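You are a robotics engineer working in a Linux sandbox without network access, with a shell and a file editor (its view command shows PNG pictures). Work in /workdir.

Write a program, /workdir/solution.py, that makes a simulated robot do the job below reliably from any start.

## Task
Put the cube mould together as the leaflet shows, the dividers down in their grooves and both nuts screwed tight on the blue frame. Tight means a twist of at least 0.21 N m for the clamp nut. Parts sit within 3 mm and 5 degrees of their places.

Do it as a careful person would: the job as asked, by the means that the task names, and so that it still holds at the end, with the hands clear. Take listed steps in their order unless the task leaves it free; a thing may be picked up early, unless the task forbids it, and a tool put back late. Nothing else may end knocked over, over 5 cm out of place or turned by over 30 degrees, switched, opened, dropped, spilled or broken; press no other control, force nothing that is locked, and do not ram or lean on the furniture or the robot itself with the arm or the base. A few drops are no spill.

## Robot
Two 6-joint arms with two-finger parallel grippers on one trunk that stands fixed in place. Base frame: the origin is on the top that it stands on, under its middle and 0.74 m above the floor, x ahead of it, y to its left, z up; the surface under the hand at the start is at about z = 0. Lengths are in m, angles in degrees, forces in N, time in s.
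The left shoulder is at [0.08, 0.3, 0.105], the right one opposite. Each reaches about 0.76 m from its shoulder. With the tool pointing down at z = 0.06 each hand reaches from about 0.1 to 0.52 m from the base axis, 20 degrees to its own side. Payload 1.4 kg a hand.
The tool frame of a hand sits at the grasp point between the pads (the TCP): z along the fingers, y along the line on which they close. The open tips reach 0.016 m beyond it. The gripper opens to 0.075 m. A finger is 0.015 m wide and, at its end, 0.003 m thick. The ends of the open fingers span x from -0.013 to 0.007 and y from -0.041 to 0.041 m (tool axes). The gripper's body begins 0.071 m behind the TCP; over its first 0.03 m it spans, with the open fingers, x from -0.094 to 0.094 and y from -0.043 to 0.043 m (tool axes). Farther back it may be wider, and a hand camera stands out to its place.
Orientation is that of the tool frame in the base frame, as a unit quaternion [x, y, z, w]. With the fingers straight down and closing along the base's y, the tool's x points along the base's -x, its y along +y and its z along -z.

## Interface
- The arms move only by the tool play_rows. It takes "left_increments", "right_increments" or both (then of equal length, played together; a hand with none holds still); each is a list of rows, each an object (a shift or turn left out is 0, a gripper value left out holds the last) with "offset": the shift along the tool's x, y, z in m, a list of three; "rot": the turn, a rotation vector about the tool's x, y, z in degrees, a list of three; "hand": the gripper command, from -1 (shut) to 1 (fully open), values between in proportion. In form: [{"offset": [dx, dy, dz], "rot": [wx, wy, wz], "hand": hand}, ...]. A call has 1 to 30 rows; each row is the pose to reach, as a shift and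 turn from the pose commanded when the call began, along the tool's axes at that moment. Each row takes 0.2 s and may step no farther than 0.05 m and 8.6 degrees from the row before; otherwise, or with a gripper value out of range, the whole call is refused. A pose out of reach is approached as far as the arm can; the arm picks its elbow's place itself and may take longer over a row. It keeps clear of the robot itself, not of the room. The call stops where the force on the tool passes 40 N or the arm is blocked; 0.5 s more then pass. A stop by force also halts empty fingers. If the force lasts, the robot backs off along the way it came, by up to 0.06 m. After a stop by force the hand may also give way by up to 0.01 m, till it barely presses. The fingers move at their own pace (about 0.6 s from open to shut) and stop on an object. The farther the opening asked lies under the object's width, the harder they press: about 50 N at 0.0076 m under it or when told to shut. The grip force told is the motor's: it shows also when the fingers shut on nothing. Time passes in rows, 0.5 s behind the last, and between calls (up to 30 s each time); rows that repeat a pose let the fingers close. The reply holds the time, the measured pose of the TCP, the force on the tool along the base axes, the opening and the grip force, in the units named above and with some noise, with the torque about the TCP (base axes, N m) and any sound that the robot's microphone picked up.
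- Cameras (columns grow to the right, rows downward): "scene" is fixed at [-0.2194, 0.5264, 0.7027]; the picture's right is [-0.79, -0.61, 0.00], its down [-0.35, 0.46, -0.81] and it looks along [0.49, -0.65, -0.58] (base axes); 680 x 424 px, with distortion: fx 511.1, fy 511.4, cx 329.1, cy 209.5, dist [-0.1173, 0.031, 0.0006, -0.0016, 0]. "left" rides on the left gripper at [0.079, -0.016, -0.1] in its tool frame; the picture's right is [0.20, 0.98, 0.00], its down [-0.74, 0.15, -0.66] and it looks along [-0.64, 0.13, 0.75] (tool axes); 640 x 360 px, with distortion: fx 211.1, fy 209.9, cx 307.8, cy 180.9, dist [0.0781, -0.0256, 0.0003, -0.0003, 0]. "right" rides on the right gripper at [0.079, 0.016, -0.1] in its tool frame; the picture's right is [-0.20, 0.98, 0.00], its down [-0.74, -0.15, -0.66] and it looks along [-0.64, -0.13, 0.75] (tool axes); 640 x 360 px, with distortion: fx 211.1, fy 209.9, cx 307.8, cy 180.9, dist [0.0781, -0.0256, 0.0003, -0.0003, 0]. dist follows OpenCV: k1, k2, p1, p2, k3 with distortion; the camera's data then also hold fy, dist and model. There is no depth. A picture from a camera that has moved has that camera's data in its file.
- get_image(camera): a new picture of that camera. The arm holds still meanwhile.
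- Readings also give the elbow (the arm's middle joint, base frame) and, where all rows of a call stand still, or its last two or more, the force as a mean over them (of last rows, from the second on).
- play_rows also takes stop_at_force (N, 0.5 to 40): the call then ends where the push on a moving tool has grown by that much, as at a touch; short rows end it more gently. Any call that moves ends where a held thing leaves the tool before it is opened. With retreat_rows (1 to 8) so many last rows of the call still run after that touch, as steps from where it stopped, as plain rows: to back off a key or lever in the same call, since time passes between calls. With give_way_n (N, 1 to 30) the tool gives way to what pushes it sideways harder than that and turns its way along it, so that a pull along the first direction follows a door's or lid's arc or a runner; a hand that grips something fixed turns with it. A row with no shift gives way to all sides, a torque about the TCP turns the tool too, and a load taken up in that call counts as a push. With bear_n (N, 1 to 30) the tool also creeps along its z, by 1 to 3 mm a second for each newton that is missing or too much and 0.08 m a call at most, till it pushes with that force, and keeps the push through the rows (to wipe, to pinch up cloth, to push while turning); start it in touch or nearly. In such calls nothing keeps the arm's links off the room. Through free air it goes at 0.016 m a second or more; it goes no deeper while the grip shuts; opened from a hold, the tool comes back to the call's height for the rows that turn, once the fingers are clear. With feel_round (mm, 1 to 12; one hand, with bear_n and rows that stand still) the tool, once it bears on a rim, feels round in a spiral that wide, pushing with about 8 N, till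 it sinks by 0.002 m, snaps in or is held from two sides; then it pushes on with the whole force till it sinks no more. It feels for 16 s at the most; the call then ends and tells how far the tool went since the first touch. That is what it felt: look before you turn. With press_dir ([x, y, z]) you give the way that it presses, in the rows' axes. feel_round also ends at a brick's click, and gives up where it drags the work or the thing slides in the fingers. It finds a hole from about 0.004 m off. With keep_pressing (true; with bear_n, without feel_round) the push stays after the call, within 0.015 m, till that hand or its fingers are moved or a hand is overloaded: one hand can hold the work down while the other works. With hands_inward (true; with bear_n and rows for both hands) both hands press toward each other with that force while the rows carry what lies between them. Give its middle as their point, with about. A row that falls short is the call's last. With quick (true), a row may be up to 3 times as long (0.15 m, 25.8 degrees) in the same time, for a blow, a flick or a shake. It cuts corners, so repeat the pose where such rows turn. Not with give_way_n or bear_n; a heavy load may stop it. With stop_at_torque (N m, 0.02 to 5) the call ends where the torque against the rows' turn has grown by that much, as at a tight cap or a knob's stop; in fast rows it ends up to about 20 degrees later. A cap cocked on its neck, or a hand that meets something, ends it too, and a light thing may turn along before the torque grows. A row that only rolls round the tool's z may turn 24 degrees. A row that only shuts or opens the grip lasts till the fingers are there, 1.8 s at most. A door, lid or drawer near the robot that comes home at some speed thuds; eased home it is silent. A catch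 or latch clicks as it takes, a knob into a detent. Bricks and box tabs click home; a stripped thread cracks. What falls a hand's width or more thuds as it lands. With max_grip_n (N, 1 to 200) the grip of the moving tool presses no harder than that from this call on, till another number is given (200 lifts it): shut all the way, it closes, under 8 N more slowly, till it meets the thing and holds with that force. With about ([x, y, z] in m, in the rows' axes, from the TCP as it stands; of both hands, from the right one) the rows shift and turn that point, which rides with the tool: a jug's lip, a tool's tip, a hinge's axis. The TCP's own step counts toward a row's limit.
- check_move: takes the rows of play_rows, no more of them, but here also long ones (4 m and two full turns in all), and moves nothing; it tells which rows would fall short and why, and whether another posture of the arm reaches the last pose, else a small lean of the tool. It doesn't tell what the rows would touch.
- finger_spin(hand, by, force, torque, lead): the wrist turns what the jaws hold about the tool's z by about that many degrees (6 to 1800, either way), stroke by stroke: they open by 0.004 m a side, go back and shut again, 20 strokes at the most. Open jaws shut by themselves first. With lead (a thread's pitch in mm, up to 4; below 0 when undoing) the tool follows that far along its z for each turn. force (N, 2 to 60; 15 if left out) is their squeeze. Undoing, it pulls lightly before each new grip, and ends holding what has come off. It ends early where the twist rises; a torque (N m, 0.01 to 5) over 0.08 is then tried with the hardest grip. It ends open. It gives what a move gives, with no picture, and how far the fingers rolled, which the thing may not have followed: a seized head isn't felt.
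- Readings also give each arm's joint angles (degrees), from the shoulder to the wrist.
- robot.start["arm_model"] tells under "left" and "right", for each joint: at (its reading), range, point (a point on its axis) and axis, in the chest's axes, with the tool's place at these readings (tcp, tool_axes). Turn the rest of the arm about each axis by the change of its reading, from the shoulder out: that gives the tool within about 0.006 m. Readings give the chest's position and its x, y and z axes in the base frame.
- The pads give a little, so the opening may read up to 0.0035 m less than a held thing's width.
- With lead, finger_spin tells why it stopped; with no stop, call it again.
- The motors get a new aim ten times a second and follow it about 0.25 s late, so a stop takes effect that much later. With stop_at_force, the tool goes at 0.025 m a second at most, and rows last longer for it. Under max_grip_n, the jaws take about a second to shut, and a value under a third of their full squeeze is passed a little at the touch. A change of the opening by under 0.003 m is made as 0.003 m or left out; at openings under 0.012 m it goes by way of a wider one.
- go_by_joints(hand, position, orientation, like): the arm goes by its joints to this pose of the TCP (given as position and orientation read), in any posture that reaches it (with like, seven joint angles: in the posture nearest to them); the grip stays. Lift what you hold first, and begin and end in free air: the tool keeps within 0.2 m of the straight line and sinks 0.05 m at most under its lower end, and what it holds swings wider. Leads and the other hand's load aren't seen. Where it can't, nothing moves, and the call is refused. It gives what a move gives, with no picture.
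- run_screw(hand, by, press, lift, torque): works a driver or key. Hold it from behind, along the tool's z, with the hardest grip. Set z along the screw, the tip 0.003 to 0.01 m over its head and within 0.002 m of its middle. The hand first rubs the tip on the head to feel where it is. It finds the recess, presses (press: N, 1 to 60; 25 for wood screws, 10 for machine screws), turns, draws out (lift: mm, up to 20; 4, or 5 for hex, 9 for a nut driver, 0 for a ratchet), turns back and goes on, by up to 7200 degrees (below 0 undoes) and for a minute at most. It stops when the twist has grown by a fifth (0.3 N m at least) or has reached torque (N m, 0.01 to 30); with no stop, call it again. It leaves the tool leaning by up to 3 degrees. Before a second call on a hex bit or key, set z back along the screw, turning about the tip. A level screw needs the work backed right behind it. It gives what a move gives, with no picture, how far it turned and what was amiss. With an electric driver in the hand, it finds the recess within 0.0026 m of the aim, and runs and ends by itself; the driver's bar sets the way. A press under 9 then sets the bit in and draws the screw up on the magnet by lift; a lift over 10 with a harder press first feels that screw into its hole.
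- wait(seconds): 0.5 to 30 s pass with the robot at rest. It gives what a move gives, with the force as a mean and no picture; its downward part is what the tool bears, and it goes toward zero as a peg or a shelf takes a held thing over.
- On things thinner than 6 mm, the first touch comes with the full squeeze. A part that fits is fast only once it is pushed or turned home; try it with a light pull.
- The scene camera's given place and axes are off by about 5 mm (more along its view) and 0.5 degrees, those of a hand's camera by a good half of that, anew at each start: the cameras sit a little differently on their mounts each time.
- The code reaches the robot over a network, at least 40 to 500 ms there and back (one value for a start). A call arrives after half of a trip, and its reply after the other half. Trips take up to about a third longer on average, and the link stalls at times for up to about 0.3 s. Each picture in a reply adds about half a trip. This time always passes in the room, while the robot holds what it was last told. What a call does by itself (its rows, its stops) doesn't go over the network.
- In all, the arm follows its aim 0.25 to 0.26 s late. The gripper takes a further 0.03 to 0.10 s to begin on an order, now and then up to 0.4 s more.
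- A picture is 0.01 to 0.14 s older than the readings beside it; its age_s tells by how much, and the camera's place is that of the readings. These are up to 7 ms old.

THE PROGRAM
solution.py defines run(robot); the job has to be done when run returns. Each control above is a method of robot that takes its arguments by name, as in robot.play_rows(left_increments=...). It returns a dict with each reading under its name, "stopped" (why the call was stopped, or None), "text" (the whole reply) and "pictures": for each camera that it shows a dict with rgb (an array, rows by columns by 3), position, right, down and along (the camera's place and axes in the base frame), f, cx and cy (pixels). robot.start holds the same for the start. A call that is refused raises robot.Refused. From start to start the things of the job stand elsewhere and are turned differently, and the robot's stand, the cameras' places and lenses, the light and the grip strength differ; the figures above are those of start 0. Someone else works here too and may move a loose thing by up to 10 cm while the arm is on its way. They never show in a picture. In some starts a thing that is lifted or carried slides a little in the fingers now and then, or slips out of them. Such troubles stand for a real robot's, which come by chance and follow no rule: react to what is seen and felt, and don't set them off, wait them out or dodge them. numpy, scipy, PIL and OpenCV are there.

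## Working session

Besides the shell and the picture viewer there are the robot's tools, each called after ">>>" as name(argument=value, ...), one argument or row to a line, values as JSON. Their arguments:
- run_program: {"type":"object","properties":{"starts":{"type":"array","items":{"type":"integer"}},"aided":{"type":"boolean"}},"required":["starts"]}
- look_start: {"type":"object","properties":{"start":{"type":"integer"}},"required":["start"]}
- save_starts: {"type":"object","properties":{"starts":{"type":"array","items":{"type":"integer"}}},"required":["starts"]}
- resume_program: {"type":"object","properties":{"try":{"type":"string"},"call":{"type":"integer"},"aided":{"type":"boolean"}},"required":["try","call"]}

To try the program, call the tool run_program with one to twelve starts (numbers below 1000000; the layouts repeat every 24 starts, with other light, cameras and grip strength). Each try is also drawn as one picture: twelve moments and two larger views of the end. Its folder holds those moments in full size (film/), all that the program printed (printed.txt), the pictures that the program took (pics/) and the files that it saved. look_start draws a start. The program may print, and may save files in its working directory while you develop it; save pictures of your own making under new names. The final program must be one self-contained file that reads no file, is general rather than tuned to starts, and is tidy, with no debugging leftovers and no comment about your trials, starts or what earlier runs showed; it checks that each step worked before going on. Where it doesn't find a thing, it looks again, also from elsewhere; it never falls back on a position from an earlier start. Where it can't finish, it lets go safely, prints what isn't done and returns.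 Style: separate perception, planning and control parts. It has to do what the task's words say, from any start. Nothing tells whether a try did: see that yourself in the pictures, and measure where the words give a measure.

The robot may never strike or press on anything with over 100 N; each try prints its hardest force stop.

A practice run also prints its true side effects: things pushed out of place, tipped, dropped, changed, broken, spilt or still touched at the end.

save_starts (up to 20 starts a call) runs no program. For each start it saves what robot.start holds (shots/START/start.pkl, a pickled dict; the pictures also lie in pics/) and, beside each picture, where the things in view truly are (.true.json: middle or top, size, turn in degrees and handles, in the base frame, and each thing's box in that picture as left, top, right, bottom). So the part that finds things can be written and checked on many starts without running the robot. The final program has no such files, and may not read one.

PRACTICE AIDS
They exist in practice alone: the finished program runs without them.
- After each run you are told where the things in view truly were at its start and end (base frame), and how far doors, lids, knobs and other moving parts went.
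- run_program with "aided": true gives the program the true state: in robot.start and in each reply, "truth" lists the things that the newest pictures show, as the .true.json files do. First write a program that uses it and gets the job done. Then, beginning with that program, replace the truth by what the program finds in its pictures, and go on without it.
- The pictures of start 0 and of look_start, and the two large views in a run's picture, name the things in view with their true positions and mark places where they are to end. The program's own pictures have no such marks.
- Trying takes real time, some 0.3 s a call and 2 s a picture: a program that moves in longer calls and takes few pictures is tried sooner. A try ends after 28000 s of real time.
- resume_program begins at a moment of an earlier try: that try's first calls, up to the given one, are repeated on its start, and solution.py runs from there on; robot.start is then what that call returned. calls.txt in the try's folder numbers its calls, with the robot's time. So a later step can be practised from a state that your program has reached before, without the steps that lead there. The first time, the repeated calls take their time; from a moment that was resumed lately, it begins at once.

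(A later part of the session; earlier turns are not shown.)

```bash
cd /workdir; cat src/a_geometry.py src/b_models.py
```

```text
"""Assembles the cube mould: two walls, four dividers, the filling frame and two clamp nuts.

The file has five parts: geometry, models (arm and things), perception, planning and control.
All lengths are in metres and all angles in radians. Poses are 4 x 4 matrices.
"""
import contextlib
import functools
import itertools

import cv2
import numpy as np
from scipy.optimize import linear_sum_assignment
from scipy.spatial import ConvexHull
from scipy.spatial.distance import cdist
from scipy.spatial.transform import Rotation

# ======================================================================================
# Geometry
# ======================================================================================

MM = 0.001
DEG = np.pi / 180
X, Y, Z = np.eye(3)
DOWN = np.diag([-1.0, 1.0, -1.0])


def turn(vector):
    """Rotation matrix of a rotation vector."""
    return cv2.Rodrigues(np.asarray(vector, float))[0]


def turn_of(matrix):
    """Rotation vector of a rotation matrix."""
    return cv2.Rodrigues(np.ascontiguousarray(matrix[:3, :3]))[0].ravel()


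def pose(rotation=None, position=(0.0, 0.0, 0.0)):
    result = np.eye(4)
    if rotation is not None:
        result[:3, :3] = rotation
    result[:3, 3] = position
    return result


def flat_pose(x, y, yaw, z=0.0):
    return pose(turn(Z * yaw), (x, y, z))


def inverse(frame):
    return pose(frame[:3, :3].T, -frame[:3, :3].T @ frame[:3, 3])


def apply(frame, points):
    return np.asarray(points) @ frame[:3, :3].T + frame[:3, 3]


def shifted(frame, shift):
    return pose(frame[:3, :3], frame[:3, 3] + shift)


def raised(frame, height):
    return shifted(frame, Z * height)


def spun(frame, angle):
    """The frame turned about the upright through its origin."""
    return pose(turn(Z * angle) @ frame[:3, :3], frame[:3, 3])


def nudge(error, pivot=(0.0, 0.0, 0.0)):
    """The motion that turns by error[3:] about the pivot and shifts by error[:3]."""
    rotation = turn(error[3:6])
    return pose(rotation, error[:3] + pivot - rotation @ pivot)


def blend(start, end, share):
    """The pose that lies the given share of the straight way from start to end."""
    rotation = turn(share * turn_of(end[:3, :3] @ start[:3, :3].T)) @ start[:3, :3]
    return pose(rotation, start[:3, 3] + share * (end[:3, 3] - start[:3, 3]))


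def separation(first, second):
    """Distance and angle between two poses."""
    return (np.linalg.norm(first[:3, 3] - second[:3, 3]),
            np.linalg.norm(turn_of(first[:3, :3].T @ second[:3, :3])))


def offset(frame, reference):
    """Shift and turn (six numbers, base axes) that take the reference to the frame."""
    return np.r_[frame[:3, 3] - reference[:3, 3], turn_of(frame[:3, :3] @ reference[:3, :3].T)]


def displaced(frame, change):
    """The frame moved by such an offset."""
    return pose(turn(change[3:]) @ frame[:3, :3], frame[:3, 3] + change[:3])


def yaw_of(frame):
    return np.arctan2(frame[1, 0], frame[0, 0])


def tilt_of(frame):
    return np.arccos(np.clip(abs(frame[2, 2]), 0, 1))


def unit(vectors):
    return vectors / np.maximum(np.linalg.norm(vectors, axis=-1, keepdims=True), 1e-12)


def twists(axes, origin):
    """Twists (6 x 6) of shifts along and turns about three axes through a point."""
    result = np.zeros((6, 6))
    result[:3, :3] = result[3:, 3:] = axes
    result[:3, 3:] = np.cross(origin, axes.T).T
    return result


def rectangle(length, width, x=0.0, y=0.0):
    return np.array([(-1, -1), (1, -1), (1, 1), (-1, 1)]) * (length / 2, width / 2) + (x, y)


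def circle(radius, x=0.0, y=0.0, corners=16):
    angles = np.arange(corners) * 2 * np.pi / corners
    return np.c_[np.cos(angles), np.sin(angles)] * radius * (1 + 3.3 / corners ** 2) + (x, y)


def prism(outline, bottom, top):
    return np.array([(x, y, z) for x, y in outline for z in (bottom, top)])


def balls(points, radius=0.0):
    """Rows of centre and radius."""
    return np.c_[points, np.full(len(points), radius)]


def moved_balls(frame, rows):
    return np.c_[apply(frame, rows[:, :3]), rows[:, 3]]


def ball_gap(first, second):
    return (cdist(first[:, :3], second[:, :3]) - first[:, 3:] - second[:, 3]).min()


def balls_hide(rows, points, eye):
    """Which points the balls hide from the eye."""
    sights, towards = unit(points - eye), rows[:, :3] - eye
    along = sights @ towards.T
    between = (along > 0) & (along < np.linalg.norm(points - eye, axis=1)[:, None])
    return (between & ((towards ** 2).sum(1) - along ** 2 < rows[:, 3] ** 2)).any(1)


def surface_points(bodies, step):
    """The corners of convex bodies and points about a step apart on their faces."""
    points = []
    for body in bodies:
        for triangle in body[ConvexHull(body).simplices]:
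            count = int(2 * np.linalg.norm(np.ptp(triangle, axis=0)) / step) + 1
            first, second = np.triu_indices(count + 1)
            points.append(np.c_[first, second - first, count - second] @ triangle / count)
    points = np.vstack(points)
    outer = np.argsort(-np.linalg.norm(points - points.mean(0), axis=1))
    _, first = np.unique((points[outer] / step).round(), axis=0, return_index=True)
    return np.vstack([*bodies, points[outer[first]]])


class Solids:
    """A set of convex bodies, each kept as its bounding planes."""

    def __init__(self, bodies):
        self.bodies = [np.asarray(body, float) for body in bodies]
        planes = [np.unique(ConvexHull(body).equations.round(7), axis=0) for body in self.bodies]
        most = max(len(faces) for faces in planes)
        self.planes = np.array([np.resize(faces, (most, 4)) for faces in planes])
        self.corners = np.vstack(self.bodies)
        self.low, self.high = self.corners.min(0), self.corners.max(0)
        self.centre = (self.low + self.high) / 2
        self.radius = np.linalg.norm(self.high - self.centre)

    def distance(self, points):
        """A lower bound of each point's distance from the bodies, negative inside."""
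        return (self.planes[..., :3] @ points.T + self.planes[..., 3:]).max(1).min(0)

    def clearance(self, rows, limit):
        """The least distance of some balls from the bodies, if it is under the limit."""
        rows = rows[np.maximum(self.low - rows[:, :3], rows[:, :3] - self.high).max(1) - rows[:, 3] < limit]
        return (self.distance(rows[:, :3]) - rows[:, 3]).min(initial=limit)

    def depth(self, rows):
        """How far some balls lie inside the bodies, at the least."""
        return -(self.distance(rows[:, :3]) + rows[:, 3]).max()

    def hide(self, points, eye, margin):
        """Which points the bodies, grown by the margin, hide from an eye outside of them."""
        start = self.planes[..., :3] @ points.T + self.planes[..., 3:] - margin
        end = (self.planes[..., :3] @ eye + self.planes[..., 3])[..., None] - margin
        slope = end - start
        crossing = -start / np.where(np.abs(slope) < 1e-12, 1e-12, slope)
        enter = np.where(slope < 0, crossing, 0).max(1).clip(0, None)
        leave = np.where(slope >= 0, crossing, 1).min(1).clip(None, 1)
        return ((enter < leave) & (end.max(1) > 0)).any(0)


# ======================================================================================
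# Models: the arm
# ======================================================================================

SIDES = ("left", "right")
FOOT = {"left": np.array([0.06, 0.3, 0.0]), "right": np.array([0.06, -0.3, 0.0])}
JOINT_AXES = (Z, Y, Y, Y, X, Z)
JOINT_STEPS = np.array([(0, 0, 0), (0.02, 0, 0.105), (0, 0, 0.264), (0.245, 0, 0.06), (0, 0, -0.074), (0, 0, 0)])
JOINT_LOW = np.array([-148, -88, -66, -178, -88, -118]) * DEG
JOINT_HIGH = np.array([148, 118, 85, -2, 88, 118]) * DEG
WRIST_TO_TOOL = pose(DOWN, (-0.044, 0.0, -0.1663))
FULL_GAP = 0.075
TIP = 0.016


def other_side(side):
    return SIDES[side == "left"]


def camera_mount(sign):
    axes = [[0.2029 * sign, -0.7384, -0.6431], [0.9792, 0.153 * sign, 0.1332 * sign], [0.0, -0.6568, 0.754]]
    return pose(Rotation.from_matrix(axes).as_matrix(), (0.0786, -0.0163 * sign, -0.0996))


MOUNT = {"left": camera_mount(1), "right": camera_mount(-1)}


def arm_frames(side, joints):
    """The frames of the six joints and, last, of the tool."""
    frames = [pose(None, FOOT[side])]
    for axis, step, angle in zip(JOINT_AXES, JOINT_STEPS, joints):
        frames.append(frames[-1] @ pose(turn(axis * angle), step))
    return frames[1:] + [frames[-1] @ WRIST_TO_TOOL]


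def arm_joints(side, tool):
    """The elbow-up joint angles that give this tool pose, or None if it is too far."""
    wrist = tool @ inverse(WRIST_TO_TOOL)
    x, y, z = wrist[:3, 3] - FOOT[side]
    swing = np.arctan2(y, x)
    axes = turn(-Z * swing) @ wrist[:3, :3]
    pitch = np.arctan2(axes[0, 2], axes[2, 2])
    out = np.hypot(x, y) - JOINT_STEPS[1, 0] - JOINT_STEPS[4, 2] * np.sin(pitch)
    up = z - JOINT_STEPS[1, 2] - JOINT_STEPS[4, 2] * np.cos(pitch)
    upper, fore = np.linalg.norm(JOINT_STEPS[2:4], axis=1)
    cosine = (out ** 2 + up ** 2 - upper ** 2 - fore ** 2) / (2 * upper * fore)
    if abs(cosine) > 1:
        return None
    bend = np.arccos(cosine)
    shoulder = np.arctan2(out, up) - np.arctan2(fore * np.sin(bend), upper + fore * cosine)
    elbow = bend - np.arctan2(JOINT_STEPS[3, 0], JOINT_STEPS[3, 2])
    return np.array([swing, shoulder, elbow, pitch - shoulder - elbow,
                     np.arcsin(np.clip(-axes[1, 2], -1, 1)), np.arctan2(axes[1, 0], axes[1, 1])])


def joint_room(joints):
    """How far the joints are from the nearest end of their range."""
    return -np.pi if joints is None else min((joints - JOINT_LOW).min(), (JOINT_HIGH - joints).min())


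def finger_slices(*slices):
    """Corners of a finger from its cross sections: height, rear edge and thickness in mm."""
    return np.array([(x, y, z) for z, rear, thick in slices for x in (rear, 7) for y in (0, thick)]) * MM


FINGER = Solids([finger_slices((16, -6, 2.7), (1, -18.5, 5.5), (-11, -29, 7.7)),
                 finger_slices((-11, -29, 7.7), (-52, -68, 25.5)),
                 finger_slices((-52, -68, 25.5), (-70, -94, 25.5))])
PALM = Solids([prism(rectangle(0.102, 0.096, -0.043), -0.1, -0.064)])


def finger_poses(gap):
    """Where the two fingers are in the tool frame; the second one is a mirror image."""
    return [pose(np.diag([1.0, sign, 1.0]), (0, sign * gap / 2, 0)) for sign in (1, -1)]


def strung(start, end, count, radius):
    return balls(np.linspace(start, end, count), radius)


FINGER_BALLS = balls(surface_points(FINGER.bodies, 7 * MM))
WRIST_BALLS = np.vstack([balls(surface_points(PALM.bodies, 16 * MM), 2 * MM),
                         strung((-0.044, 0, -0.118), (-0.044, 0, -0.166), 3, 0.037),
                         strung((-0.015, 0, -0.125), (0.079, 0, -0.11), 6, 0.016)])
UPPER_ARM_BALLS = 6
LINK_BALLS = {1: strung((0, 0, 0.06), (0, 0, 0.264), UPPER_ARM_BALLS, 0.037),
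              2: np.vstack([strung((0, 0, 0), (0.05, 0, 0.055), 3, 0.052),
                            strung((0.08, 0, 0.06), (0.245, 0, 0.06), 6, 0.043)]),
              3: np.array([(0, 0, -0.035, 0.04), (0.03, 0, -0.07, 0.043), (0.062, 0, -0.07, 0.043)])}


def hand_balls(side, gap):
    """Balls that cover a hand with its camera, in the tool frame."""
    camera = balls([apply(MOUNT[side], (0, 0, -0.008))], 0.02)
    return np.vstack([moved_balls(finger, FINGER_BALLS) for finger in finger_poses(gap)] + [WRIST_BALLS, camera])


def link_balls(frames):
    return np.vstack([moved_balls(frames[joint], rows) for joint, rows in LINK_BALLS.items()])


def arm_balls(frames):
    """Few balls that cover a whole arm with its hand."""
    hand = [(-0.044, 0, -0.14, 0.045), (-0.044, 0, -0.07, 0.072), (-0.01, 0, -0.015, 0.05), (0.06, 0, -0.11, 0.045)]
    return np.vstack([link_balls(frames), moved_balls(frames[-1], np.array(hand))])


def pedestal(side):
    x, y, _ = FOOT[side]
    return [prism(circle(0.046, x + 0.005, y, 8), 0, 0.14), prism(rectangle(0.075, 0.205, x, y), 0, 0.008)]


PEDESTALS = {side: Solids(pedestal(side)) for side in SIDES}
TRUNK = Solids([prism(circle(0.052, corners=12), 0, 0.115),
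                np.vstack([prism(circle(0.028, x, corners=8), z, z + 0.01) for x, z in ((0, 0.1), (-0.165, 0.54))]),
                prism(circle(0.03, -0.16, corners=8), 0.54, 0.64), prism(rectangle(0.085, 0.135, -0.122), 0.62, 0.7)])


# ======================================================================================
# Models: the things
# ======================================================================================

# Mixes of red, green and blue, each counted against the table's wood, in which a thing stands out.
TINTS = {"dark": (-0.75, -0.45, 0.2), "steel": (-0.9, -0.3, 1.2), "blue": (-0.95, -0.1, 0.75),
         "brass": (0.9, 0.5, -1.4), "light": (0.7, 0.5, 0.0), "black": (-0.35, -0.4, -0.3),
         "paper": (-0.7, 0.0, 1.0)}
TINT_NAMES = list(TINTS)
OUTLINE, CREASE, ALWAYS = range(3)


def rim(outline, height, facing, tint, mode=OUTLINE, step=3 * MM):
    """Samples along the rim of a level face that faces up (1) or down (-1).

    A row holds the point, the rim's direction, the normals of the face and of the flank, the tint and
    the mode. An OUTLINE counts only where it borders the background, a CREASE wherever the face shows.
    """
    rows = []
    for start, end in zip(outline, np.roll(outline, -1, axis=0)):
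        along = unit(end - start)
        count = max(1, round(np.linalg.norm(end - start) / step))
        for share in (np.arange(count) + 0.5) / count:
            rows.append([*(start + share * (end - start)), height, *along, 0, 0, 0, facing,
                         along[1], -along[0], 0, TINT_NAMES.index(tint), mode])
    return np.array(rows)


def uprights(outline, bottom, top, tint, step=3 * MM):
    """Samples along the upright edges of a prism, in the form of rim()."""
    along = unit(np.roll(outline, -1, axis=0) - outline)
    normals = np.c_[along[:, 1], -along[:, 0], np.zeros(len(along))]
    return np.array([[*corner, z, *Z, *before, *after, TINT_NAMES.index(tint), OUTLINE]
                     for corner, before, after in zip(outline, np.roll(normals, 1, axis=0), normals)
                     for z in np.arange(bottom + step / 2, top, step)])


def carried(frame, edges):
    """Edge samples moved by a pose."""
    directions = edges[:, 3:12].reshape(-1, 3) @ frame[:3, :3].T
    return np.c_[apply(frame, edges[:, :3]), directions.reshape(-1, 9), edges[:, 12:]]


def silhouette(outline, bottom, top, tint, step=3 * MM):
    return np.vstack([rim(outline, top, 1, tint, step=step), rim(outline, bottom, -1, tint, step=step),
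                      uprights(outline, bottom, top, tint, step)])


class Shape:
    """What is known of a kind of thing: its convex bodies and the edges that show in pictures."""

    def __init__(self, name, bodies, edges):
        self.name = name
        self.solids = Solids(bodies)
        self.edges = np.vstack(edges)

    def balls(self):
        return balls(surface_points(self.solids.bodies, 9 * MM))


TABLE_SIZE = (0.8, 1.2)
PLATE, WALL_HEIGHT, FRAME_HEIGHT, NUT_HEIGHT = 0.012, 0.050, 0.012, 0.016
STUD_X, STUD_TOP, STUD_RADIUS = 0.120, 0.094, 0.004
PIN_X, PIN_Y, PIN_TOP = 0.107, 0.033, 0.028
WALL_WIDTH, WALL_END, LUG_END, LUG_HEIGHT = 0.016, 0.093, 0.115, 0.008
GROOVES, GROOVE_WIDTH, GROOVE_DEPTH = (-0.084, -0.028, 0.028, 0.084), 0.0072, 0.004
DIVIDER_THICK, DIVIDER_WIDTH = 0.006, 0.057
SLOTS, SLOT_FLOOR = (-0.066, -0.022, 0.022, 0.066), 0.010
WINDOW_LENGTH, WINDOW_WIDTH, FRAME_WIDTH = 0.162, 0.050, 0.082
NUT_RADIUS, HUB_RADIUS, HUB_HEIGHT = 0.0143, 0.0075, 0.006
WALL_TOP = PLATE + WALL_HEIGHT
FRAME_TOP = WALL_TOP + FRAME_HEIGHT
THREAD_START, THREAD_PITCH = 0.0815, 0.00125


def base_shape():
    plate = rectangle(0.274, 0.116)
    studs = [prism(circle(STUD_RADIUS, x, corners=8), PLATE, STUD_TOP) for x in (-STUD_X, STUD_X)]
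    pins = [prism(rectangle(0.006, 0.006, x, y), PLATE, PIN_TOP) for x in (-PIN_X, PIN_X) for y in (-PIN_Y, PIN_Y)]
    return Shape("base", [prism(plate, 0, PLATE)] + studs + pins, [silhouette(plate, 0.002, PLATE, "dark", 4 * MM)])


def wall_shape():
    """The grooves are on the wall's -y side."""
    half, floor = WALL_WIDTH / 2, WALL_WIDTH / 2 - GROOVE_DEPTH
    top = [(-WALL_END, -half), (WALL_END, -half), (WALL_END, half)]
    for x in GROOVES[::-1]:
        right, left = x + GROOVE_WIDTH / 2, x - GROOVE_WIDTH / 2
        top += [(right, half), (right, floor), (left, floor), (left, half)]
    top = -np.array(top + [(-WALL_END, half)])
    lugs = rectangle(2 * LUG_END, WALL_WIDTH)
    lug_rim = rim(lugs, LUG_HEIGHT, 1, "steel", CREASE)
    holes = [rim(circle(0.0036, x, corners=8)[::-1], LUG_HEIGHT, 1, "steel", CREASE) for x in (-PIN_X, PIN_X)]
    return Shape("wall", [prism(rectangle(2 * WALL_END, WALL_WIDTH), 0, WALL_HEIGHT), prism(lugs, 0, LUG_HEIGHT)],
                 [rim(top, WALL_HEIGHT, 1, "steel", CREASE, 2 * MM), lug_rim[np.abs(lug_rim[:, 0]) > WALL_END]] + holes)


def divider_shape():
    """The broad faces mirror their surroundings, so only the rims of the narrow faces count."""
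    outline = rectangle(DIVIDER_THICK, DIVIDER_WIDTH)
    edges = [rim(outline, WALL_HEIGHT, 1, "brass", CREASE, 2 * MM), rim(outline, 0, -1, "brass", CREASE, 2 * MM)]
    end = rim(rectangle(DIVIDER_THICK, WALL_HEIGHT), DIVIDER_WIDTH / 2, 1, "brass", CREASE, 2 * MM)
    edges += [carried(pose(turn(X * sign * 90 * DEG), Z * WALL_HEIGHT / 2), end) for sign in (1, -1)]
    edges = np.vstack(edges)
    return Shape("divider", [prism(outline, 0, WALL_HEIGHT)], edges[edges[:, 11] < 0.5])


def frame_shape(tip_width=0.032, shoulder=0.100):
    end = np.array([(shoulder, -FRAME_WIDTH / 2), (0.136, -tip_width / 2), (0.136, tip_width / 2),
                    (shoulder, FRAME_WIDTH / 2)])
    end_body = np.vstack([end, [(WINDOW_LENGTH / 2, y) for y in (FRAME_WIDTH / 2, -FRAME_WIDTH / 2)]])
    rails = [rectangle(WINDOW_LENGTH + 0.002, (FRAME_WIDTH - WINDOW_WIDTH) / 2, 0, sign * (FRAME_WIDTH + WINDOW_WIDTH) / 4)
             for sign in (1, -1)]
    window = rectangle(WINDOW_LENGTH, WINDOW_WIDTH)[::-1]
    return Shape("frame", [prism(outline, 0, FRAME_HEIGHT) for outline in rails + [end_body, -end_body]],
                 [rim(outline, FRAME_HEIGHT, 1, "blue", CREASE) for outline in (np.vstack([end, -end]), window)])


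def nut_shape():
    """A knurled disc that stands on a narrow hub."""
    return Shape("nut", [prism(circle(NUT_RADIUS, corners=12), HUB_HEIGHT, NUT_HEIGHT),
                         prism(circle(HUB_RADIUS, corners=8), 0, HUB_HEIGHT)],
                 [silhouette(circle(NUT_RADIUS, corners=36), HUB_HEIGHT, NUT_HEIGHT, "black"),
                  silhouette(circle(HUB_RADIUS, corners=18), 0, HUB_HEIGHT, "black")])


def holder_shape():
    plate = rectangle(0.180, 0.076)
    ribs = [prism(rectangle(0.018, 0.066, x), SLOT_FLOOR, 0.022) for x in SLOTS]
    return Shape("holder", [prism(plate, 0, SLOT_FLOOR)] + ribs, [silhouette(plate, 0, SLOT_FLOOR, "dark", 4 * MM)])


BOARD = pose(turn(X * 59.7 * DEG), (0.0, -0.0965, 0.008))
BOARD_WIDTH, BOARD_HEIGHT = 0.42, 0.297
TOP_VIEW = (0.137, 0.057, 0.126, 0.061)


def leaflet_shape():
    """A board that leans back over its foot and faces -y, with a dark picture of the mould from above."""
    profile = [(-0.0965, 0.0), (-0.0965, 0.008), (0.054, 0.265), (0.06, 0.262), (0.0965, 0.0)]
    border = rim(rectangle(BOARD_WIDTH, BOARD_HEIGHT, 0, BOARD_HEIGHT / 2 - 0.003), 0, 1, "paper", CREASE, 10 * MM)
    edges = np.vstack([border[border[:, 1] < 0.1], rim(rectangle(*TOP_VIEW), 0, 1, "black", CREASE, 6 * MM)])
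    body = [(x, y, z) for x in (-BOARD_WIDTH / 2, BOARD_WIDTH / 2) for y, z in profile]
    return Shape("leaflet", [body], carried(BOARD, edges))


def fingers_shape(gap):
    """Both fingers in the tool frame, with their outer front edges and inner rear edges."""
    lines = [(Y, [(6.45, 3.4, 12), (6.4, 5.45, 1), (6.4, 7.45, -10.5), (6.4, 14.7, -28), (6.3, 22.3, -46)]),
             (-Y, [(-5.85, 0.1, 15), (-9.25, 0.05, 11), (-18.4, 0.15, 1), (-33.9, 1.25, -16), (-51.2, 2.45, -35)])]
    edges = [[*apply(finger, start + share * (end - start)), *finger[:3, :3] @ unit(end - start), 0, 0, 0,
              *finger[:3, :3] @ outward, TINT_NAMES.index("black"), ALWAYS]
             for finger in finger_poses(gap) for outward, line in lines
             for start, end in itertools.pairwise(np.array(line) * MM) for share in np.arange(0.1, 1, 0.2)]
    return Shape("fingers", [apply(finger, body) for finger in finger_poses(gap) for body in FINGER.bodies], edges)


BASE, WALL, DIVIDER = base_shape(), wall_shape(), divider_shape()
FRAME, NUT, HOLDER, LEAFLET = frame_shape(), nut_shape(), holder_shape(), leaflet_shape()
```

```bash
cd /workdir; cat src/c_perception.py
```

```text
# ======================================================================================
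# Perception: pictures
# ======================================================================================

def wood_colour(rgb):
    """The colour of the lit table top in a picture, or None if too little of it shows."""
    pixels = rgb[::4, ::4].reshape(-1, 3).astype(float) + 1
    green, blue = pixels[:, 1] / pixels[:, 0], pixels[:, 2] / pixels[:, 0]
    warm = (green > 0.68) & (green < 0.97) & (blue > 0.38) & (blue < 0.8) & (blue < 0.86 * green) & (pixels[:, 0] > 60)
    if warm.mean() < 0.04:
        return None
    pixels = pixels[warm & (blue < np.percentile(blue[warm], 20) + 0.06)]
    return np.median(pixels[pixels[:, 0] >= np.percentile(pixels[:, 0], 40)], axis=0)


class View:
    """One picture with its lens; the colours are counted against the wood of the table."""

    def __init__(self, camera, picture, wood, gap):
        self.camera, self.gap = camera, gap
        self.told = pose(np.array([picture["right"], picture["down"], picture["along"]]).T, picture["position"])
        self.told[:3, :3] = Rotation.from_matrix(self.told[:3, :3]).as_matrix()
        self.focal = np.array([picture["f"], picture.get("fy", picture["f"])])
        self.centre = np.array([picture["cx"], picture["cy"]])
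        self.lens = np.array(picture.get("dist", np.zeros(5)), float)
        self.colours = (picture["rgb"] / wood).astype(np.float32)
        grey = cv2.cvtColor(picture["rgb"], cv2.COLOR_RGB2GRAY).astype(np.float32)
        self.softened = self.colours + ((cv2.GaussianBlur(grey, (0, 0), SOFT) - grey)[..., None] / wood).astype(np.float32)
        self.size = np.array(self.colours.shape[1::-1])
        self.widest = 1.15 * np.sum((self.size / 2 / self.focal) ** 2)
        self.tints = {}

    def tint(self, name):
        if name not in self.tints:
            self.tints[name] = cv2.GaussianBlur((self.softened if name == "brass" else self.colours) @ np.float32(TINTS[name]), (0, 0), 0.6)
        return self.tints[name]

    def project(self, points):
        """Pixels of points given in the camera's frame; far outside the picture if they are not in view."""
        depth = np.maximum(points[:, 2], 1e-3)
        x, y = points[:, 0] / depth, points[:, 1] / depth
        square = x * x + y * y
        capped = np.minimum(square, self.widest)
        k1, k2, p1, p2, k3 = self.lens
        gain = 1 + capped * (k1 + capped * (k2 + capped * k3))
        x, y = (x * gain + 2 * p1 * x * y + p2 * (capped + 2 * x * x),
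                y * gain + 2 * p2 * x * y + p1 * (capped + 2 * y * y))
        pixels = np.c_[x, y] * self.focal + self.centre
        pixels[(points[:, 2] < 0.01) | (square > self.widest)] = -1e4
        return pixels

    def rays(self, pixels):
        """The directions in the camera's frame in which these pixels look."""
        flat = cv2.undistortPoints(((pixels - self.centre) / self.focal)[:, None], np.eye(3), self.lens)
        return np.c_[flat[:, 0], np.ones(len(pixels))]

    def contains(self, pixels, border=3):
        return ((pixels > border) & (pixels < self.size - 1 - border)).all(1)

    def find_edges(self, tint, pixels, normals, reach):
        """Where within reach along each normal the tint falls off most steeply, and by how much."""
        steps = np.arange(-reach.max() - 1, reach.max() + 1.25, 0.5)
        line = pixels[:, None] + normals[:, None] * steps[:, None]
        across = normals[:, None, ::-1] * (0.8, -0.8)
        profile = sum(cv2.remap(self.tint(tint), (line + side * across).astype(np.float32), None, cv2.INTER_CUBIC,
                                borderMode=cv2.BORDER_REPLICATE) for side in (-1, 0, 1)) / 3
        fall = profile[:, :-2] - profile[:, 2:]
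        before, here, after, steps = fall[:, :-2], fall[:, 1:-1], fall[:, 2:], steps[2:-2]
        nearness = 1 - 0.6 * (steps / reach[:, None]) ** 2
        merit = np.where((here >= before) & (here >= after) & (nearness >= 0.4), here * nearness, 0)
        best = np.arange(len(pixels)), merit.argmax(1)
        bend = np.minimum(before[best] - 2 * here[best] + after[best], -1e-6)
        offsets = steps[best[1]] + np.clip(0.25 * (before[best] - after[best]) / bend, -0.5, 0.5)
        return offsets, np.where(merit[best] > 0, here[best], 0)


# ======================================================================================
# Perception: the estimate of the arms' errors and of the things' poses
# ======================================================================================

def spread(shift, angle):
    """Standard deviations of a pose from millimetres and degrees, each one number or three."""
    return np.r_[np.broadcast_to(shift, 3) * MM, np.broadcast_to(angle, 3) * DEG]


def resting(shift, angle):
    return spread((shift, shift, 0.15), (0.05, 0.05, angle))


ARM_ERRORS = {"foot": spread(5, (1, 1, 0.5)), "zero": np.array([1.5, 1.5, 1.5, 3, 3, 3]) * DEG,
              "play": np.array([0.2, 0.15, 0.15, 0.25, 0.25, 0.25]) * DEG, "mount": spread(2.5, 0.35)}
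EDGE_NOISE = 0.3
SWELL = 0.3
SOFT = 1.3
EDGE_STRENGTH = 0.035
SEARCH_STEPS = (35, 22, 12, 7, 4, 2.5, 2)


class Thing:
    """A thing whose pose is kept relative to what carries it: the table (None), a hand or another thing."""

    def __init__(self, shape):
        self.shape = shape
        self.parent, self.local, self.pivot, self.lost = None, np.eye(4), np.zeros(3), True

    @property
    def root(self):
        """The thing that this one sits in, or else itself."""
        return self.parent.root if isinstance(self.parent, Thing) else self


class Match:
    """The edges of one thing as found in one picture."""

    def __init__(self, thing, edges, normals, found, strength):
        self.thing, self.edges, self.normals, self.found, self.strength = thing, edges, normals, found, strength
        self.misses = np.full(len(edges), np.inf)

    @property
    def agreeing(self):
        return (np.abs(self.misses) < 0.8) & (self.strength > EDGE_STRENGTH)

    @property
    def share(self):
        return self.agreeing.mean() if len(self.edges) else 0.0


class World:
    """A Kalman filter over named blocks of errors: of the arms, the cameras and the things."""

    def __init__(self):
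        self.slots, self.error, self.covariance = {}, np.zeros(0), np.zeros((0, 0))
        self.listed, self.joints, self.gaps, self.wood = [], {}, {}, {}
        self.fingers = Thing(None)
        self.table, self.room, self.floor = None, None, 0.0
        self.parking, self.refused = {}, {side: [] for side in SIDES}
        self.reset(self.fingers, spread(1, 1))
        self.reset("scene", spread((5, 5, 9), 0.5))
        for side, (name, sigma) in itertools.product(SIDES, ARM_ERRORS.items()):
            self.reset((side, name), sigma)
        for camera in SIDES + ("scene",):
            self.reset((camera, "fringe"), np.full(len(TINTS), 0.25))

    def reset(self, block, sigma):
        if block not in self.slots:
            self.slots[block] = np.arange(len(sigma)) + len(self.error)
            self.error = np.pad(self.error, (0, len(sigma)))
            self.covariance = np.pad(self.covariance, (0, len(sigma)))
        self.fade(block, 0.0, sigma)

    def fade(self, block, keep, sigma):
        """Keeps that share of what is known of a block and adds new uncertainty."""
        slots = self.slots[block]
        self.error[slots] *= keep
        self.covariance[slots] *= np.reshape(keep, (-1, 1))
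        self.covariance[:, slots] *= keep
        self.covariance[slots, slots] += sigma ** 2

    def loosen(self, block, sigma):
        self.fade(block, 1.0, sigma)

    def value(self, block):
        return self.error[self.slots[block]]

    @property
    def things(self):
        """The things whose places are known."""
        return [thing for thing in self.listed if not thing.root.lost]

    def family(self, thing):
        return [member for member in self.listed if member.root is thing]

    def add(self, shape):
        """Lists a thing that has yet to be found."""
        self.listed.append(Thing(shape))
        self.reset(self.listed[-1], spread(1, 1))
        return self.listed[-1]

    def put(self, thing, parent, local, sigma):
        """Notes anew where a thing is, relative to its parent."""
        thing.parent, thing.local, thing.lost = parent, local, False
        thing.pivot = np.zeros(3) if parent in SIDES else apply(local, thing.shape.solids.centre) * (1, 1, 0)
        thing.pivot[2] = 0 if parent in SIDES else apply(local, thing.shape.solids.corners)[:, 2].min()
        self.reset(thing, sigma)
        return thing

    def snapshot(self):
        return self.error.copy(), self.covariance.copy(), [dict(vars(thing)) for thing in self.listed]

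    def restore(self, snapshot):
        self.error, self.covariance = snapshot[0].copy(), snapshot[1].copy()
        for thing, state in zip(self.listed, snapshot[2]):
            vars(thing).update(state)

    def note_joints(self, side, joints):
        """The play of a joint is forgotten as the joint moves on."""
        travel = np.abs(joints - self.joints.get(side, joints))
        keep = np.exp(-np.minimum(travel / (4 * DEG), 0.25) - np.linalg.norm(travel) / (40 * DEG))
        self.fade((side, "play"), keep, ARM_ERRORS["play"] * np.sqrt(1 - keep ** 2))
        self.joints[side] = joints

    def view(self, camera, picture):
        wood = wood_colour(picture["rgb"])
        self.wood[camera] = self.wood.get(camera, np.array([180.0, 150.0, 105.0])) if wood is None else wood
        view = View(camera, picture, self.wood[camera], self.gaps.get(camera))
        if camera in SIDES:
            view.joints = arm_joints(camera, view.told @ inverse(MOUNT[camera]))
            self.note_joints(camera, view.joints)
        return view

    def true_frames(self, side, joints):
        """Where the arm's joints and tool really are when the motors read these angles."""
        foot = nudge(self.value((side, "foot")), FOOT[side])
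        angles = joints + self.value((side, "zero")) + self.value((side, "play"))
        return [foot @ frame for frame in arm_frames(side, angles)]

    def joints_for(self, side, tool):
        """The motor angles that really bring the tool to this pose, or None."""
        angles = arm_joints(side, inverse(nudge(self.value((side, "foot")), FOOT[side])) @ tool)
        return None if angles is None else angles - self.value((side, "zero")) - self.value((side, "play"))

    def pose(self, item):
        """The pose of a tool (by its side) or a thing."""
        return self.locate(item)[0]

    def local_pose(self, thing):
        return nudge(self.value(thing), thing.pivot) @ thing.local

    def locate(self, item):
        """The pose of a tool or a thing, and its twist per unit of each error."""
        if item is None:
            return np.eye(4), np.zeros((6, len(self.error)))
        if item in SIDES:
            slope = np.zeros((6, len(self.error)))
            *frames, tool = self.true_frames(item, self.joints[item])
            axes = np.array([frame[:3, :3] @ axis for frame, axis in zip(frames, JOINT_AXES)])
            screws = np.c_[np.cross([frame[:3, 3] for frame in frames], axes), axes].T
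            slope[:, self.slots[item, "zero"]] = slope[:, self.slots[item, "play"]] = screws
            slope[:, self.slots[item, "foot"]] = twists(np.eye(3), FOOT[item])
            return tool, slope
        parent, slope = self.locate(item.parent)
        slope[:, self.slots[item]] = twists(parent[:3, :3], apply(parent, item.pivot + self.value(item)[:3]))
        return parent @ self.local_pose(item), slope

    def doubt(self, thing, side):
        """The standard deviation of a thing's place as an arm has it, in the worst direction."""
        frame, slope = self.locate(thing)
        slope = slope - self.locate(side)[1]
        slope[:, self.slots[side, "play"]] = 0
        slope = slope[:3] + np.cross(slope[3:].T, frame[:3, 3]).T
        return np.sqrt(np.linalg.eigvalsh(slope @ self.covariance @ slope.T)[-1])

    def locate_camera(self, view):
        if view.camera in SIDES:
            tool, slope = self.locate(view.camera)
            block, told = (view.camera, "mount"), tool @ MOUNT[view.camera]
        else:
            block, told, slope = "scene", view.told, np.zeros((6, len(self.error)))
        camera = told @ nudge(self.value(block))
        slope[:, self.slots[block]] = twists(camera[:3, :3], camera[:3, 3])
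        return camera, slope

    def hidden(self, view, eye, points, ignored=(), margin=1.2 * MM):
        """Which points are hidden from the eye by the robot or by a known thing."""
        blockers = [(thing.shape.solids, self.pose(thing), margin) for thing in self.things if thing not in ignored]
        blockers += [(solids, np.eye(4), margin + 5 * MM) for solids in (TRUNK, *PEDESTALS.values())]
        hidden = np.zeros(len(points), bool)
        for side in SIDES:
            frames = self.true_frames(side, self.joints[side])
            if side == view.camera:
                blockers += [(FINGER, frames[-1] @ finger, margin + 0.6 * MM) for finger in finger_poses(view.gap)]
                blockers += [(PALM, frames[-1], margin + 2 * MM)]
            rows = link_balls(frames)[:UPPER_ARM_BALLS] if side == view.camera else arm_balls(frames)
            hidden |= balls_hide(rows + (0, 0, 0, margin + 6 * MM), points, eye[:3, 3])
        sights = unit(points - eye[:3, 3])
        for solids, frame, margin in blockers:
            towards = apply(frame, solids.centre) - eye[:3, 3]
            near = (np.linalg.norm(np.cross(sights, towards), axis=1) < solids.radius + 2 * margin) & ~hidden
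            if near.any():
                local = inverse(frame)
                hidden[near] = solids.hide(apply(local, points[near]), apply(local, eye[:3, 3]), margin)
        return hidden

    def visible_edges(self, view, thing):
        """The edge samples of a thing that should show in the picture, thinned to the picture's grain."""
        camera, frame = self.locate_camera(view)[0], self.pose(thing)
        edges, eye = thing.shape.edges, apply(inverse(frame), camera[:3, 3])
        sight = unit(eye - edges[:, :3])
        face, flank = (sight * edges[:, 6:9]).sum(1), (sight * edges[:, 9:12]).sum(1)
        edges = edges[np.choose(edges[:, 13].astype(int), [face * flank < 0, face > 0.12, True])]
        pixels = view.project(apply(inverse(camera) @ frame, edges[:, :3]))
        _, first = np.unique((pixels // 2) @ (1, 4096) + edges[:, 12] / 8, return_index=True)
        edges = edges[first[view.contains(pixels[first])]]
        if thing is self.fingers:
            return edges
        edges = edges[~thing.shape.solids.hide(edges[:, :3], eye, -0.4 * MM)]
        in_front = edges[:, :3] + 3 * MM * unit(eye - edges[:, :3])
        return edges[~self.hidden(view, camera, apply(frame, in_front), [thing])]

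    def linearise(self, view, thing, edges, normals=None):
        """Expected pixels of edge samples, their outward normals, and how they move with the errors."""
        (camera, camera_slope), (frame, thing_slope) = self.locate_camera(view), self.locate(thing)
        relative = inverse(camera) @ frame
        points = apply(relative, edges[:, :3])
        pixels = view.project(points)
        rates = np.stack([view.project(points + axis * 1e-5) - pixels for axis in np.eye(3)], axis=2) / 1e-5
        if normals is None:
            def seen(directions):
                return np.einsum("nij,nj->ni", rates, directions @ relative[:3, :3].T)
            normals = unit(seen(edges[:, 3:6]))[:, ::-1] * (1, -1)
            outward = edges[:, 9:12] + edges[:, 6:9] * (edges[:, 13:14] == OUTLINE)
            normals *= np.where((seen(outward) * normals).sum(1) < 0, -1, 1)[:, None]
        pull = np.einsum("ni,nij->nj", normals, rates) @ camera[:3, :3].T
        slope = np.c_[pull, np.cross(apply(frame, edges[:, :3]), pull)] @ (thing_slope - camera_slope)
        fringe = self.slots[view.camera, "fringe"][edges[:, 12].astype(int)]
        slope[np.arange(len(edges)), fringe] = 1
        return pixels + normals * self.error[fringe, None], normals, slope

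    def observe_fingers(self, view):
        """Finds out how the camera sits on its hand from the open fingers in its picture."""
        self.fingers.shape = fingers_shape(view.gap)
        self.observe(view, [self.put(self.fingers, view.camera, np.eye(4), spread(0.15, 0.1))])

    def match(self, view, thing, limit):
        edges = self.visible_edges(view, thing)
        pixels, normals, slope = self.linearise(view, thing, edges)
        reach = np.clip(3 * np.sqrt(((slope @ self.covariance) * slope).sum(1)) + 1, 2, limit)
        offsets, strength = np.zeros((2, len(edges)))
        for tint in np.unique(edges[:, 12]).astype(int):
            chosen = edges[:, 12] == tint
            offsets[chosen], strength[chosen] = view.find_edges(TINT_NAMES[tint], pixels[chosen], normals[chosen],
                                                                reach[chosen])
        return Match(thing, edges, normals, pixels + normals * offsets[:, None], strength)

    def observe(self, view, things, widest=12):
        """Fits the things' edges to a picture, from coarse to fine, and updates the whole estimate."""
        prior, information = self.error.copy(), np.linalg.inv(self.covariance)
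        for limit in [limit for limit in SEARCH_STEPS if limit <= widest]:
            matches = [self.match(view, thing, limit) for thing in things]
            for tolerance in (limit / 2, limit / 4, max(limit / 8, 0.4)):
                normal, gradient = information.copy(), information @ (prior - self.error)
                for match in matches:
                    pixels, _, slope = self.linearise(view, match.thing, match.edges, match.normals)
                    match.misses = ((match.found - pixels) * match.normals).sum(1)
                    weights = np.clip(match.strength / EDGE_STRENGTH - 0.7, 0, 2) / 2
                    weights *= (1 + (match.misses / tolerance / 1.5) ** 2) ** -2
                    weights /= (1 + weights.sum() / 80) * max(EDGE_NOISE, limit / 10) ** 2
                    common = weights / (weights.sum() + SWELL ** -2)
                    normal += slope.T @ ((slope - common @ slope) * weights[:, None])
                    gradient += slope.T @ ((match.misses - common @ match.misses) * weights)
                self.error = self.error + np.linalg.solve(normal, gradient)
        self.covariance = np.linalg.inv(normal)
        self.covariance = (self.covariance + self.covariance.T) / 2
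        return matches
```

```bash
cd /workdir; cat src/d_search.py
```

```text
# ======================================================================================
# Perception: finding things on the table
# ======================================================================================

CELL = 4 * MM
WOOD, DARK, LIGHT, BLUE, BRASS = 1, 2, 4, 8, 16
COLOURS = {BASE: DARK, FRAME: BLUE, HOLDER: DARK, WALL: LIGHT, NUT: DARK, DIVIDER: BRASS}
TABLE_X, TABLE_Y = np.arange(-0.24, 1.0, CELL), np.arange(-0.92, 0.88, CELL)
GOOD_SCORE = 0.45
TWO_WAYS = (WALL, BASE, HOLDER)


def lattice(xs, ys):
    return np.stack(np.meshgrid(xs, ys, indexing="ij"), axis=-1).reshape(-1, 2)


def some(points, count):
    return points[np.random.default_rng(0).permutation(len(points))[:count]]


PATCHES = np.array([middle + lattice(*[np.linspace(-0.08, 0.08, 5)] * 2)
                    for middle in lattice(np.arange(0.06, 0.75, 0.11), np.arange(-0.66, 0.67, 0.11))
                    if min(np.linalg.norm(middle - FOOT[side][:2]) for side in SIDES) < 0.68])


class Probes:
    """Points (x, y) at which certain colours should show.

    They lie at a height. Probes beside a thing face outward, and lie on the table where they face the eye.
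    """

    def __init__(self, points, height, colours, outward=None):
        self.points, self.height, self.colours, self.outward = points, height, colours, outward


class Pattern:
    """How a thing that rests in a certain way looks: probes on it, and probes on the bare table round it."""

    def __init__(self, rest, yaws, on, around):
        self.rest, self.yaws, self.parts = rest, np.array(yaws) * DEG, (on, around)


@functools.cache
def resting_pattern(shape, rolled=(0, 0), load_colours=0):
    """The pattern of a thing that lies turned by these degrees about x and y, with others on it."""
    rotation = turn(np.array([*rolled, 0]) * DEG)
    rest = pose(rotation, -rotation @ shape.solids.centre * (1, 1, 0) - Z * (shape.solids.corners @ rotation[2]).min())
    bodies = sorted((apply(rest, body) for body in shape.solids.bodies), key=lambda body: -body[:, 2].max())
    corners = np.vstack(bodies)
    low, high = corners.min(0) - 0.014, corners.max(0) + 0.014
    points = lattice(np.arange(low[0], high[0], 2 * MM), np.arange(low[1], high[1], 2 * MM))
    (outside, tops, edge_tops, facing) = np.full(len(points), np.inf), *np.zeros((3, len(points)))
    for body in bodies:
        sides = ConvexHull(body[:, :2]).equations
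        distances = points @ sides[:, :2].T + sides[:, 2]
        distance, top = distances.max(1), round(body[:, 2].max(), 3)
        tops[(distance < max(-4.5 * MM, 0.6 * distance.min())) & (outside > 0)] = top
        nearer = distance < outside - 1e-6
        edge_tops[nearer] = top
        facing[nearer] = (np.arctan2(sides[:, 1], sides[:, 0]) / (45 * DEG)).round()[distances.argmax(1)][nearer] % 8
        outside = np.minimum(outside, distance)
    inner, ring = some(np.flatnonzero(tops), 60), some(np.flatnonzero((outside > 5 * MM) & (outside < 12 * MM)), 60)
    on = [Probes(points[inner[tops[inner] == top]], top, COLOURS[shape] | load_colours) for top in set(tops[inner])]
    around = [Probes(points[ring[(edge_tops[ring] == top) & (facing[ring] == way)]], top, WOOD | load_colours,
                     way * 45 * DEG) for top, way in set(zip(edge_tops[ring], facing[ring]))]
    return Pattern(rest, [0] if shape is NUT and not any(rolled) else range(0, 180, 3), on, around)


@functools.cache
def leaflet_pattern():
    def row(xs, up, colours):
        points = apply(BOARD, [(x, up, 0) for x in xs])
        return Probes(points[:, :2], points[0, 2], colours)
    across, picture = np.linspace(-0.2, 0.2, 11), np.linspace(0.07, 0.185, 10)
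    paper = [row(across, 0.01, LIGHT), row(across[[0, 1, 2, 3, 5, 6, 10]], 0.128, LIGHT), row(across[6:], 0.275, LIGHT)]
    ink = [row(picture, 0.042, DARK | BLUE), row(picture, 0.08, DARK | BLUE),
           row(np.linspace(-0.06, 0.03, 8), 0.07, DARK | BLUE), row(np.linspace(-0.175, -0.115, 5), 0.185, DARK)]
    return Pattern(np.eye(4), range(0, 360, 3), paper + ink, [Probes(lattice(across, (-0.108, -0.118)), 0.0, WOOD)])


class Overview:
    """A picture laid out over the table, without the parts that the robot and the known things hide."""

    def __init__(self, world, view):
        self.view, self.eye, self.maps = view, world.locate_camera(view)[0], {}
        colours = cv2.GaussianBlur(view.colours, (0, 0), 0.6)
        light = colours.mean(2)
        cool = (colours[..., 2] - colours[..., 0]) / (light + 0.05)
        self.kinds = np.select([cool > 0.8, cool < -0.3, light < 0.36, cool < 0.18, light < 0.7],
                               [BLUE, BRASS, DARK, WOOD, DARK], LIGHT)
        pixels = lattice(np.arange(1, view.size[0], 3.0), np.arange(1, view.size[1], 3.0))
        rays = view.rays(pixels) @ self.eye[:3, :3].T
        points = self.eye[:3, 3] + rays * self.eye[2, 3] / np.maximum(-rays[:, 2:], 0.05)
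        clear = ~world.hidden(view, self.eye, points, margin=3 * MM) & (-unit(rays)[:, 2] > 0.25)
        clear = clear.reshape(len(np.unique(pixels[:, 0])), -1).T
        self.clear = cv2.resize(clear.astype(np.float32), tuple(view.size))

    def sample(self, image, cells, height=0.0):
        """What an image holds at these cells (rows, columns, x and y) of a level plane."""
        points = np.c_[cells.reshape(-1, 2), np.full(cells.size // 2, height)]
        pixels = self.view.project(apply(inverse(self.eye), points)).astype(np.float32)
        return cv2.remap(image, pixels.reshape(cells.shape), None, cv2.INTER_LINEAR)

    def shows(self, patches):
        """Which patches of the table show almost whole, and from near enough."""
        if not len(patches):
            return np.zeros(0, bool)
        near = np.linalg.norm(patches.mean(1) - self.eye[:2, 3], axis=1) < 0.0022 * self.view.focal[0]
        return near & (self.sample(self.clear, patches).mean(1) > 0.85)

    def evidence(self, height, colours, outward=None):
        """A map of the table: 1 where these colours show, negative where others do, and 0 where nothing does."""
        key = height, colours, outward
        if key not in self.maps and outward is None:
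            image = np.where(self.kinds & colours, 1, -1.5).astype(np.float32) * self.clear
            self.maps[key] = self.sample(image, lattice(TABLE_X, TABLE_Y).reshape(len(TABLE_X), -1, 2), height)
        elif key not in self.maps:
            x, y = np.cos(outward * DEG), np.sin(outward * DEG)
            beyond = (TABLE_X[:, None] - self.eye[0, 3]) * x + (TABLE_Y - self.eye[1, 3]) * y > 0
            self.maps[key] = np.where(beyond, self.evidence(height, colours), self.evidence(0.0, colours))
        return self.maps[key]

    def places(self, pattern, count=3):
        """The scores and the poses at which a pattern fits best."""
        border = int(max(np.hypot(*probes.points.T).max() for part in pattern.parts for probes in part) / CELL) + 2
        rows, columns = len(TABLE_X) - 2 * border, len(TABLE_Y) - 2 * border
        best, yaws = np.zeros((2, rows, columns), np.float32)
        for yaw in pattern.yaws:
            score = np.ones_like(best)
            for part in pattern.parts:
                total = np.zeros_like(best)
                for probes in part:
                    outward = None if probes.outward is None else round((probes.outward + yaw) / DEG / 15) % 24 * 15
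                    evidence = self.evidence(probes.height, probes.colours, outward)
                    for row, column in (probes.points @ turn(Z * yaw)[:2, :2].T / CELL).round().astype(int) + border:
                        total += evidence[row:row + rows, column:column + columns]
                score *= np.maximum(total, 0) / sum(len(probes.points) for probes in part)
            yaws[score > best] = yaw
            best = np.maximum(best, score)
        for _ in range(count):
            row, column = np.unravel_index(best.argmax(), best.shape)
            if best[row, column] < GOOD_SCORE ** 2:
                break
            yield (np.sqrt(best[row, column]),
                   flat_pose(TABLE_X[row + border], TABLE_Y[column + border], yaws[row, column]) @ pattern.rest)
            best[max(row - 3, 0):row + 4, max(column - 3, 0):column + 4] = 0


def find_table(world, view):
    """The pose of the table's top: the rectangle that covers most of the wood in a picture, and little else."""
    cells, step, half = lattice(TABLE_X[::2], TABLE_Y[::2]), 0.01, 1.4
    evidence = np.maximum(Overview(world, view).evidence(0.0, WOOD)[::2, ::2].ravel(), -0.5)
    size, fits = tuple(round(length / step) for length in TABLE_SIZE[::-1]), []
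    for yaw in np.arange(-90, 90) * DEG:
        turned = cells @ turn(Z * yaw)[:2, :2]
        sums = np.histogram2d(*turned.T, round(2 * half / step), [(-half, half)] * 2, weights=evidence)[0]
        sums = cv2.boxFilter(sums, -1, size, normalize=False, borderType=cv2.BORDER_CONSTANT)
        x, y = np.array(np.unravel_index(sums.argmax(), sums.shape)) * step - half
        fits.append((sums.max(), flat_pose(0, 0, yaw) @ flat_pose(x, y, 0)))
    return max(fits, key=lambda fit: fit[0])[1]


def pattern_of(world, thing):
    if thing.shape is LEAFLET:
        return leaflet_pattern()
    return resting_pattern(thing.shape, (0, 0), sum({COLOURS[member.shape] for member in world.family(thing)[1:]}))


def agreement(matches):
    """The share of the expected edges that show; it counts for less where few are expected."""
    return sum(match.agreeing.sum() for match in matches) / max(15, sum(len(match.edges) for match in matches))


def refuted(matches):
    """Whether a picture speaks against the poses of these things."""
    return sum(len(match.edges) for match in matches) >= 10 and agreement(matches) < 0.5


def well_seen(world, view, thing):
    """Whether a picture shows most of a thing, from near."""
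    eye, points = world.locate_camera(view)[0], apply(world.pose(thing), some(thing.shape.edges[:, :3], 60))
    shown = view.contains(view.project(apply(inverse(eye), points))) & ~world.hidden(view, eye, points, world.family(thing))
    sight = eye[:3, 3] - points.mean(0)
    if thing.shape is LEAFLET:
        return shown.mean() > 0.7
    return shown.mean() > 0.85 and np.linalg.norm(sight) < 0.36 and unit(sight)[2] > 0.6


def spot(world, view, thing, guess=None):
    """Looks for a thing on the table in one picture, also near a guessed pose. Tells whether it was found."""
    thing.lost = True
    overview, before = Overview(world, view), world.snapshot()
    places = [(score, place, 0.0) for score, place in overview.places(pattern_of(world, thing))]
    if guess is not None:
        period = DEG if thing.shape is NUT else 2 * np.pi if thing.shape is LEAFLET else np.pi
        places = [(score, spun(place, period * round((yaw_of(guess) - yaw_of(place)) / period)), bonus)
                  for score, place, bonus in places] + [(0.72, guess, 0.04)]
    best, chosen = 0.0, before
    for (score, place, bonus), half_turns in itertools.product(places, range(1 + (thing.shape in TWO_WAYS))):
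        world.put(thing, None, spun(place, np.pi * half_turns), resting(40, 0.1 if thing.shape is NUT else 15))
        pixel = np.linalg.norm(overview.eye[:3, 3] - place[:3, 3]) / view.focal[0]
        share = agreement(world.observe(view, world.family(thing), np.clip(0.014 / pixel, 7, 22)))
        merit = share + bonus + 0.1 * score - 0.02 * half_turns
        if score * share > 0.45 and merit > best:
            best, chosen = merit, world.snapshot()
        world.restore(before)
    world.restore(chosen)
    return not thing.lost


# ======================================================================================
# Perception: the thing in a hand
# ======================================================================================

SLIDES = [spread((x, 0, z), (0, angle, 0)) for x in (0, -9, 9) for z in (0, 7) for angle in (0, -11, 11, -24, 24)]


def fit_load(world, view, thing, sigma):
    """Fits a thing in a hand to that hand's picture, and tells whether it shows there.

    The thing may have slid by about sigma, but this is only believed if the picture clearly calls for it.
    """
    before, slots = world.snapshot(), world.slots[thing]
    best, chosen = 0.6, None
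    for slide in SLIDES:
        world.restore(before)
        world.error[slots] += slide
        world.loosen(thing, sigma)
        matches = world.observe(view, [thing], 22)
        if not slide.any() and not refuted(matches):
            change, block = world.error[slots] - before[0][slots], np.ix_(slots, slots)
            if change @ np.linalg.solve(world.covariance[block] + before[1][block], change) < 6:
                world.restore(before)
                world.loosen(thing, sigma / 10)
                world.observe(view, [thing], 22)
            return True
        if agreement(matches) > best:
            best, chosen = agreement(matches), world.snapshot()
    world.restore(chosen or before)
    return chosen is not None
```

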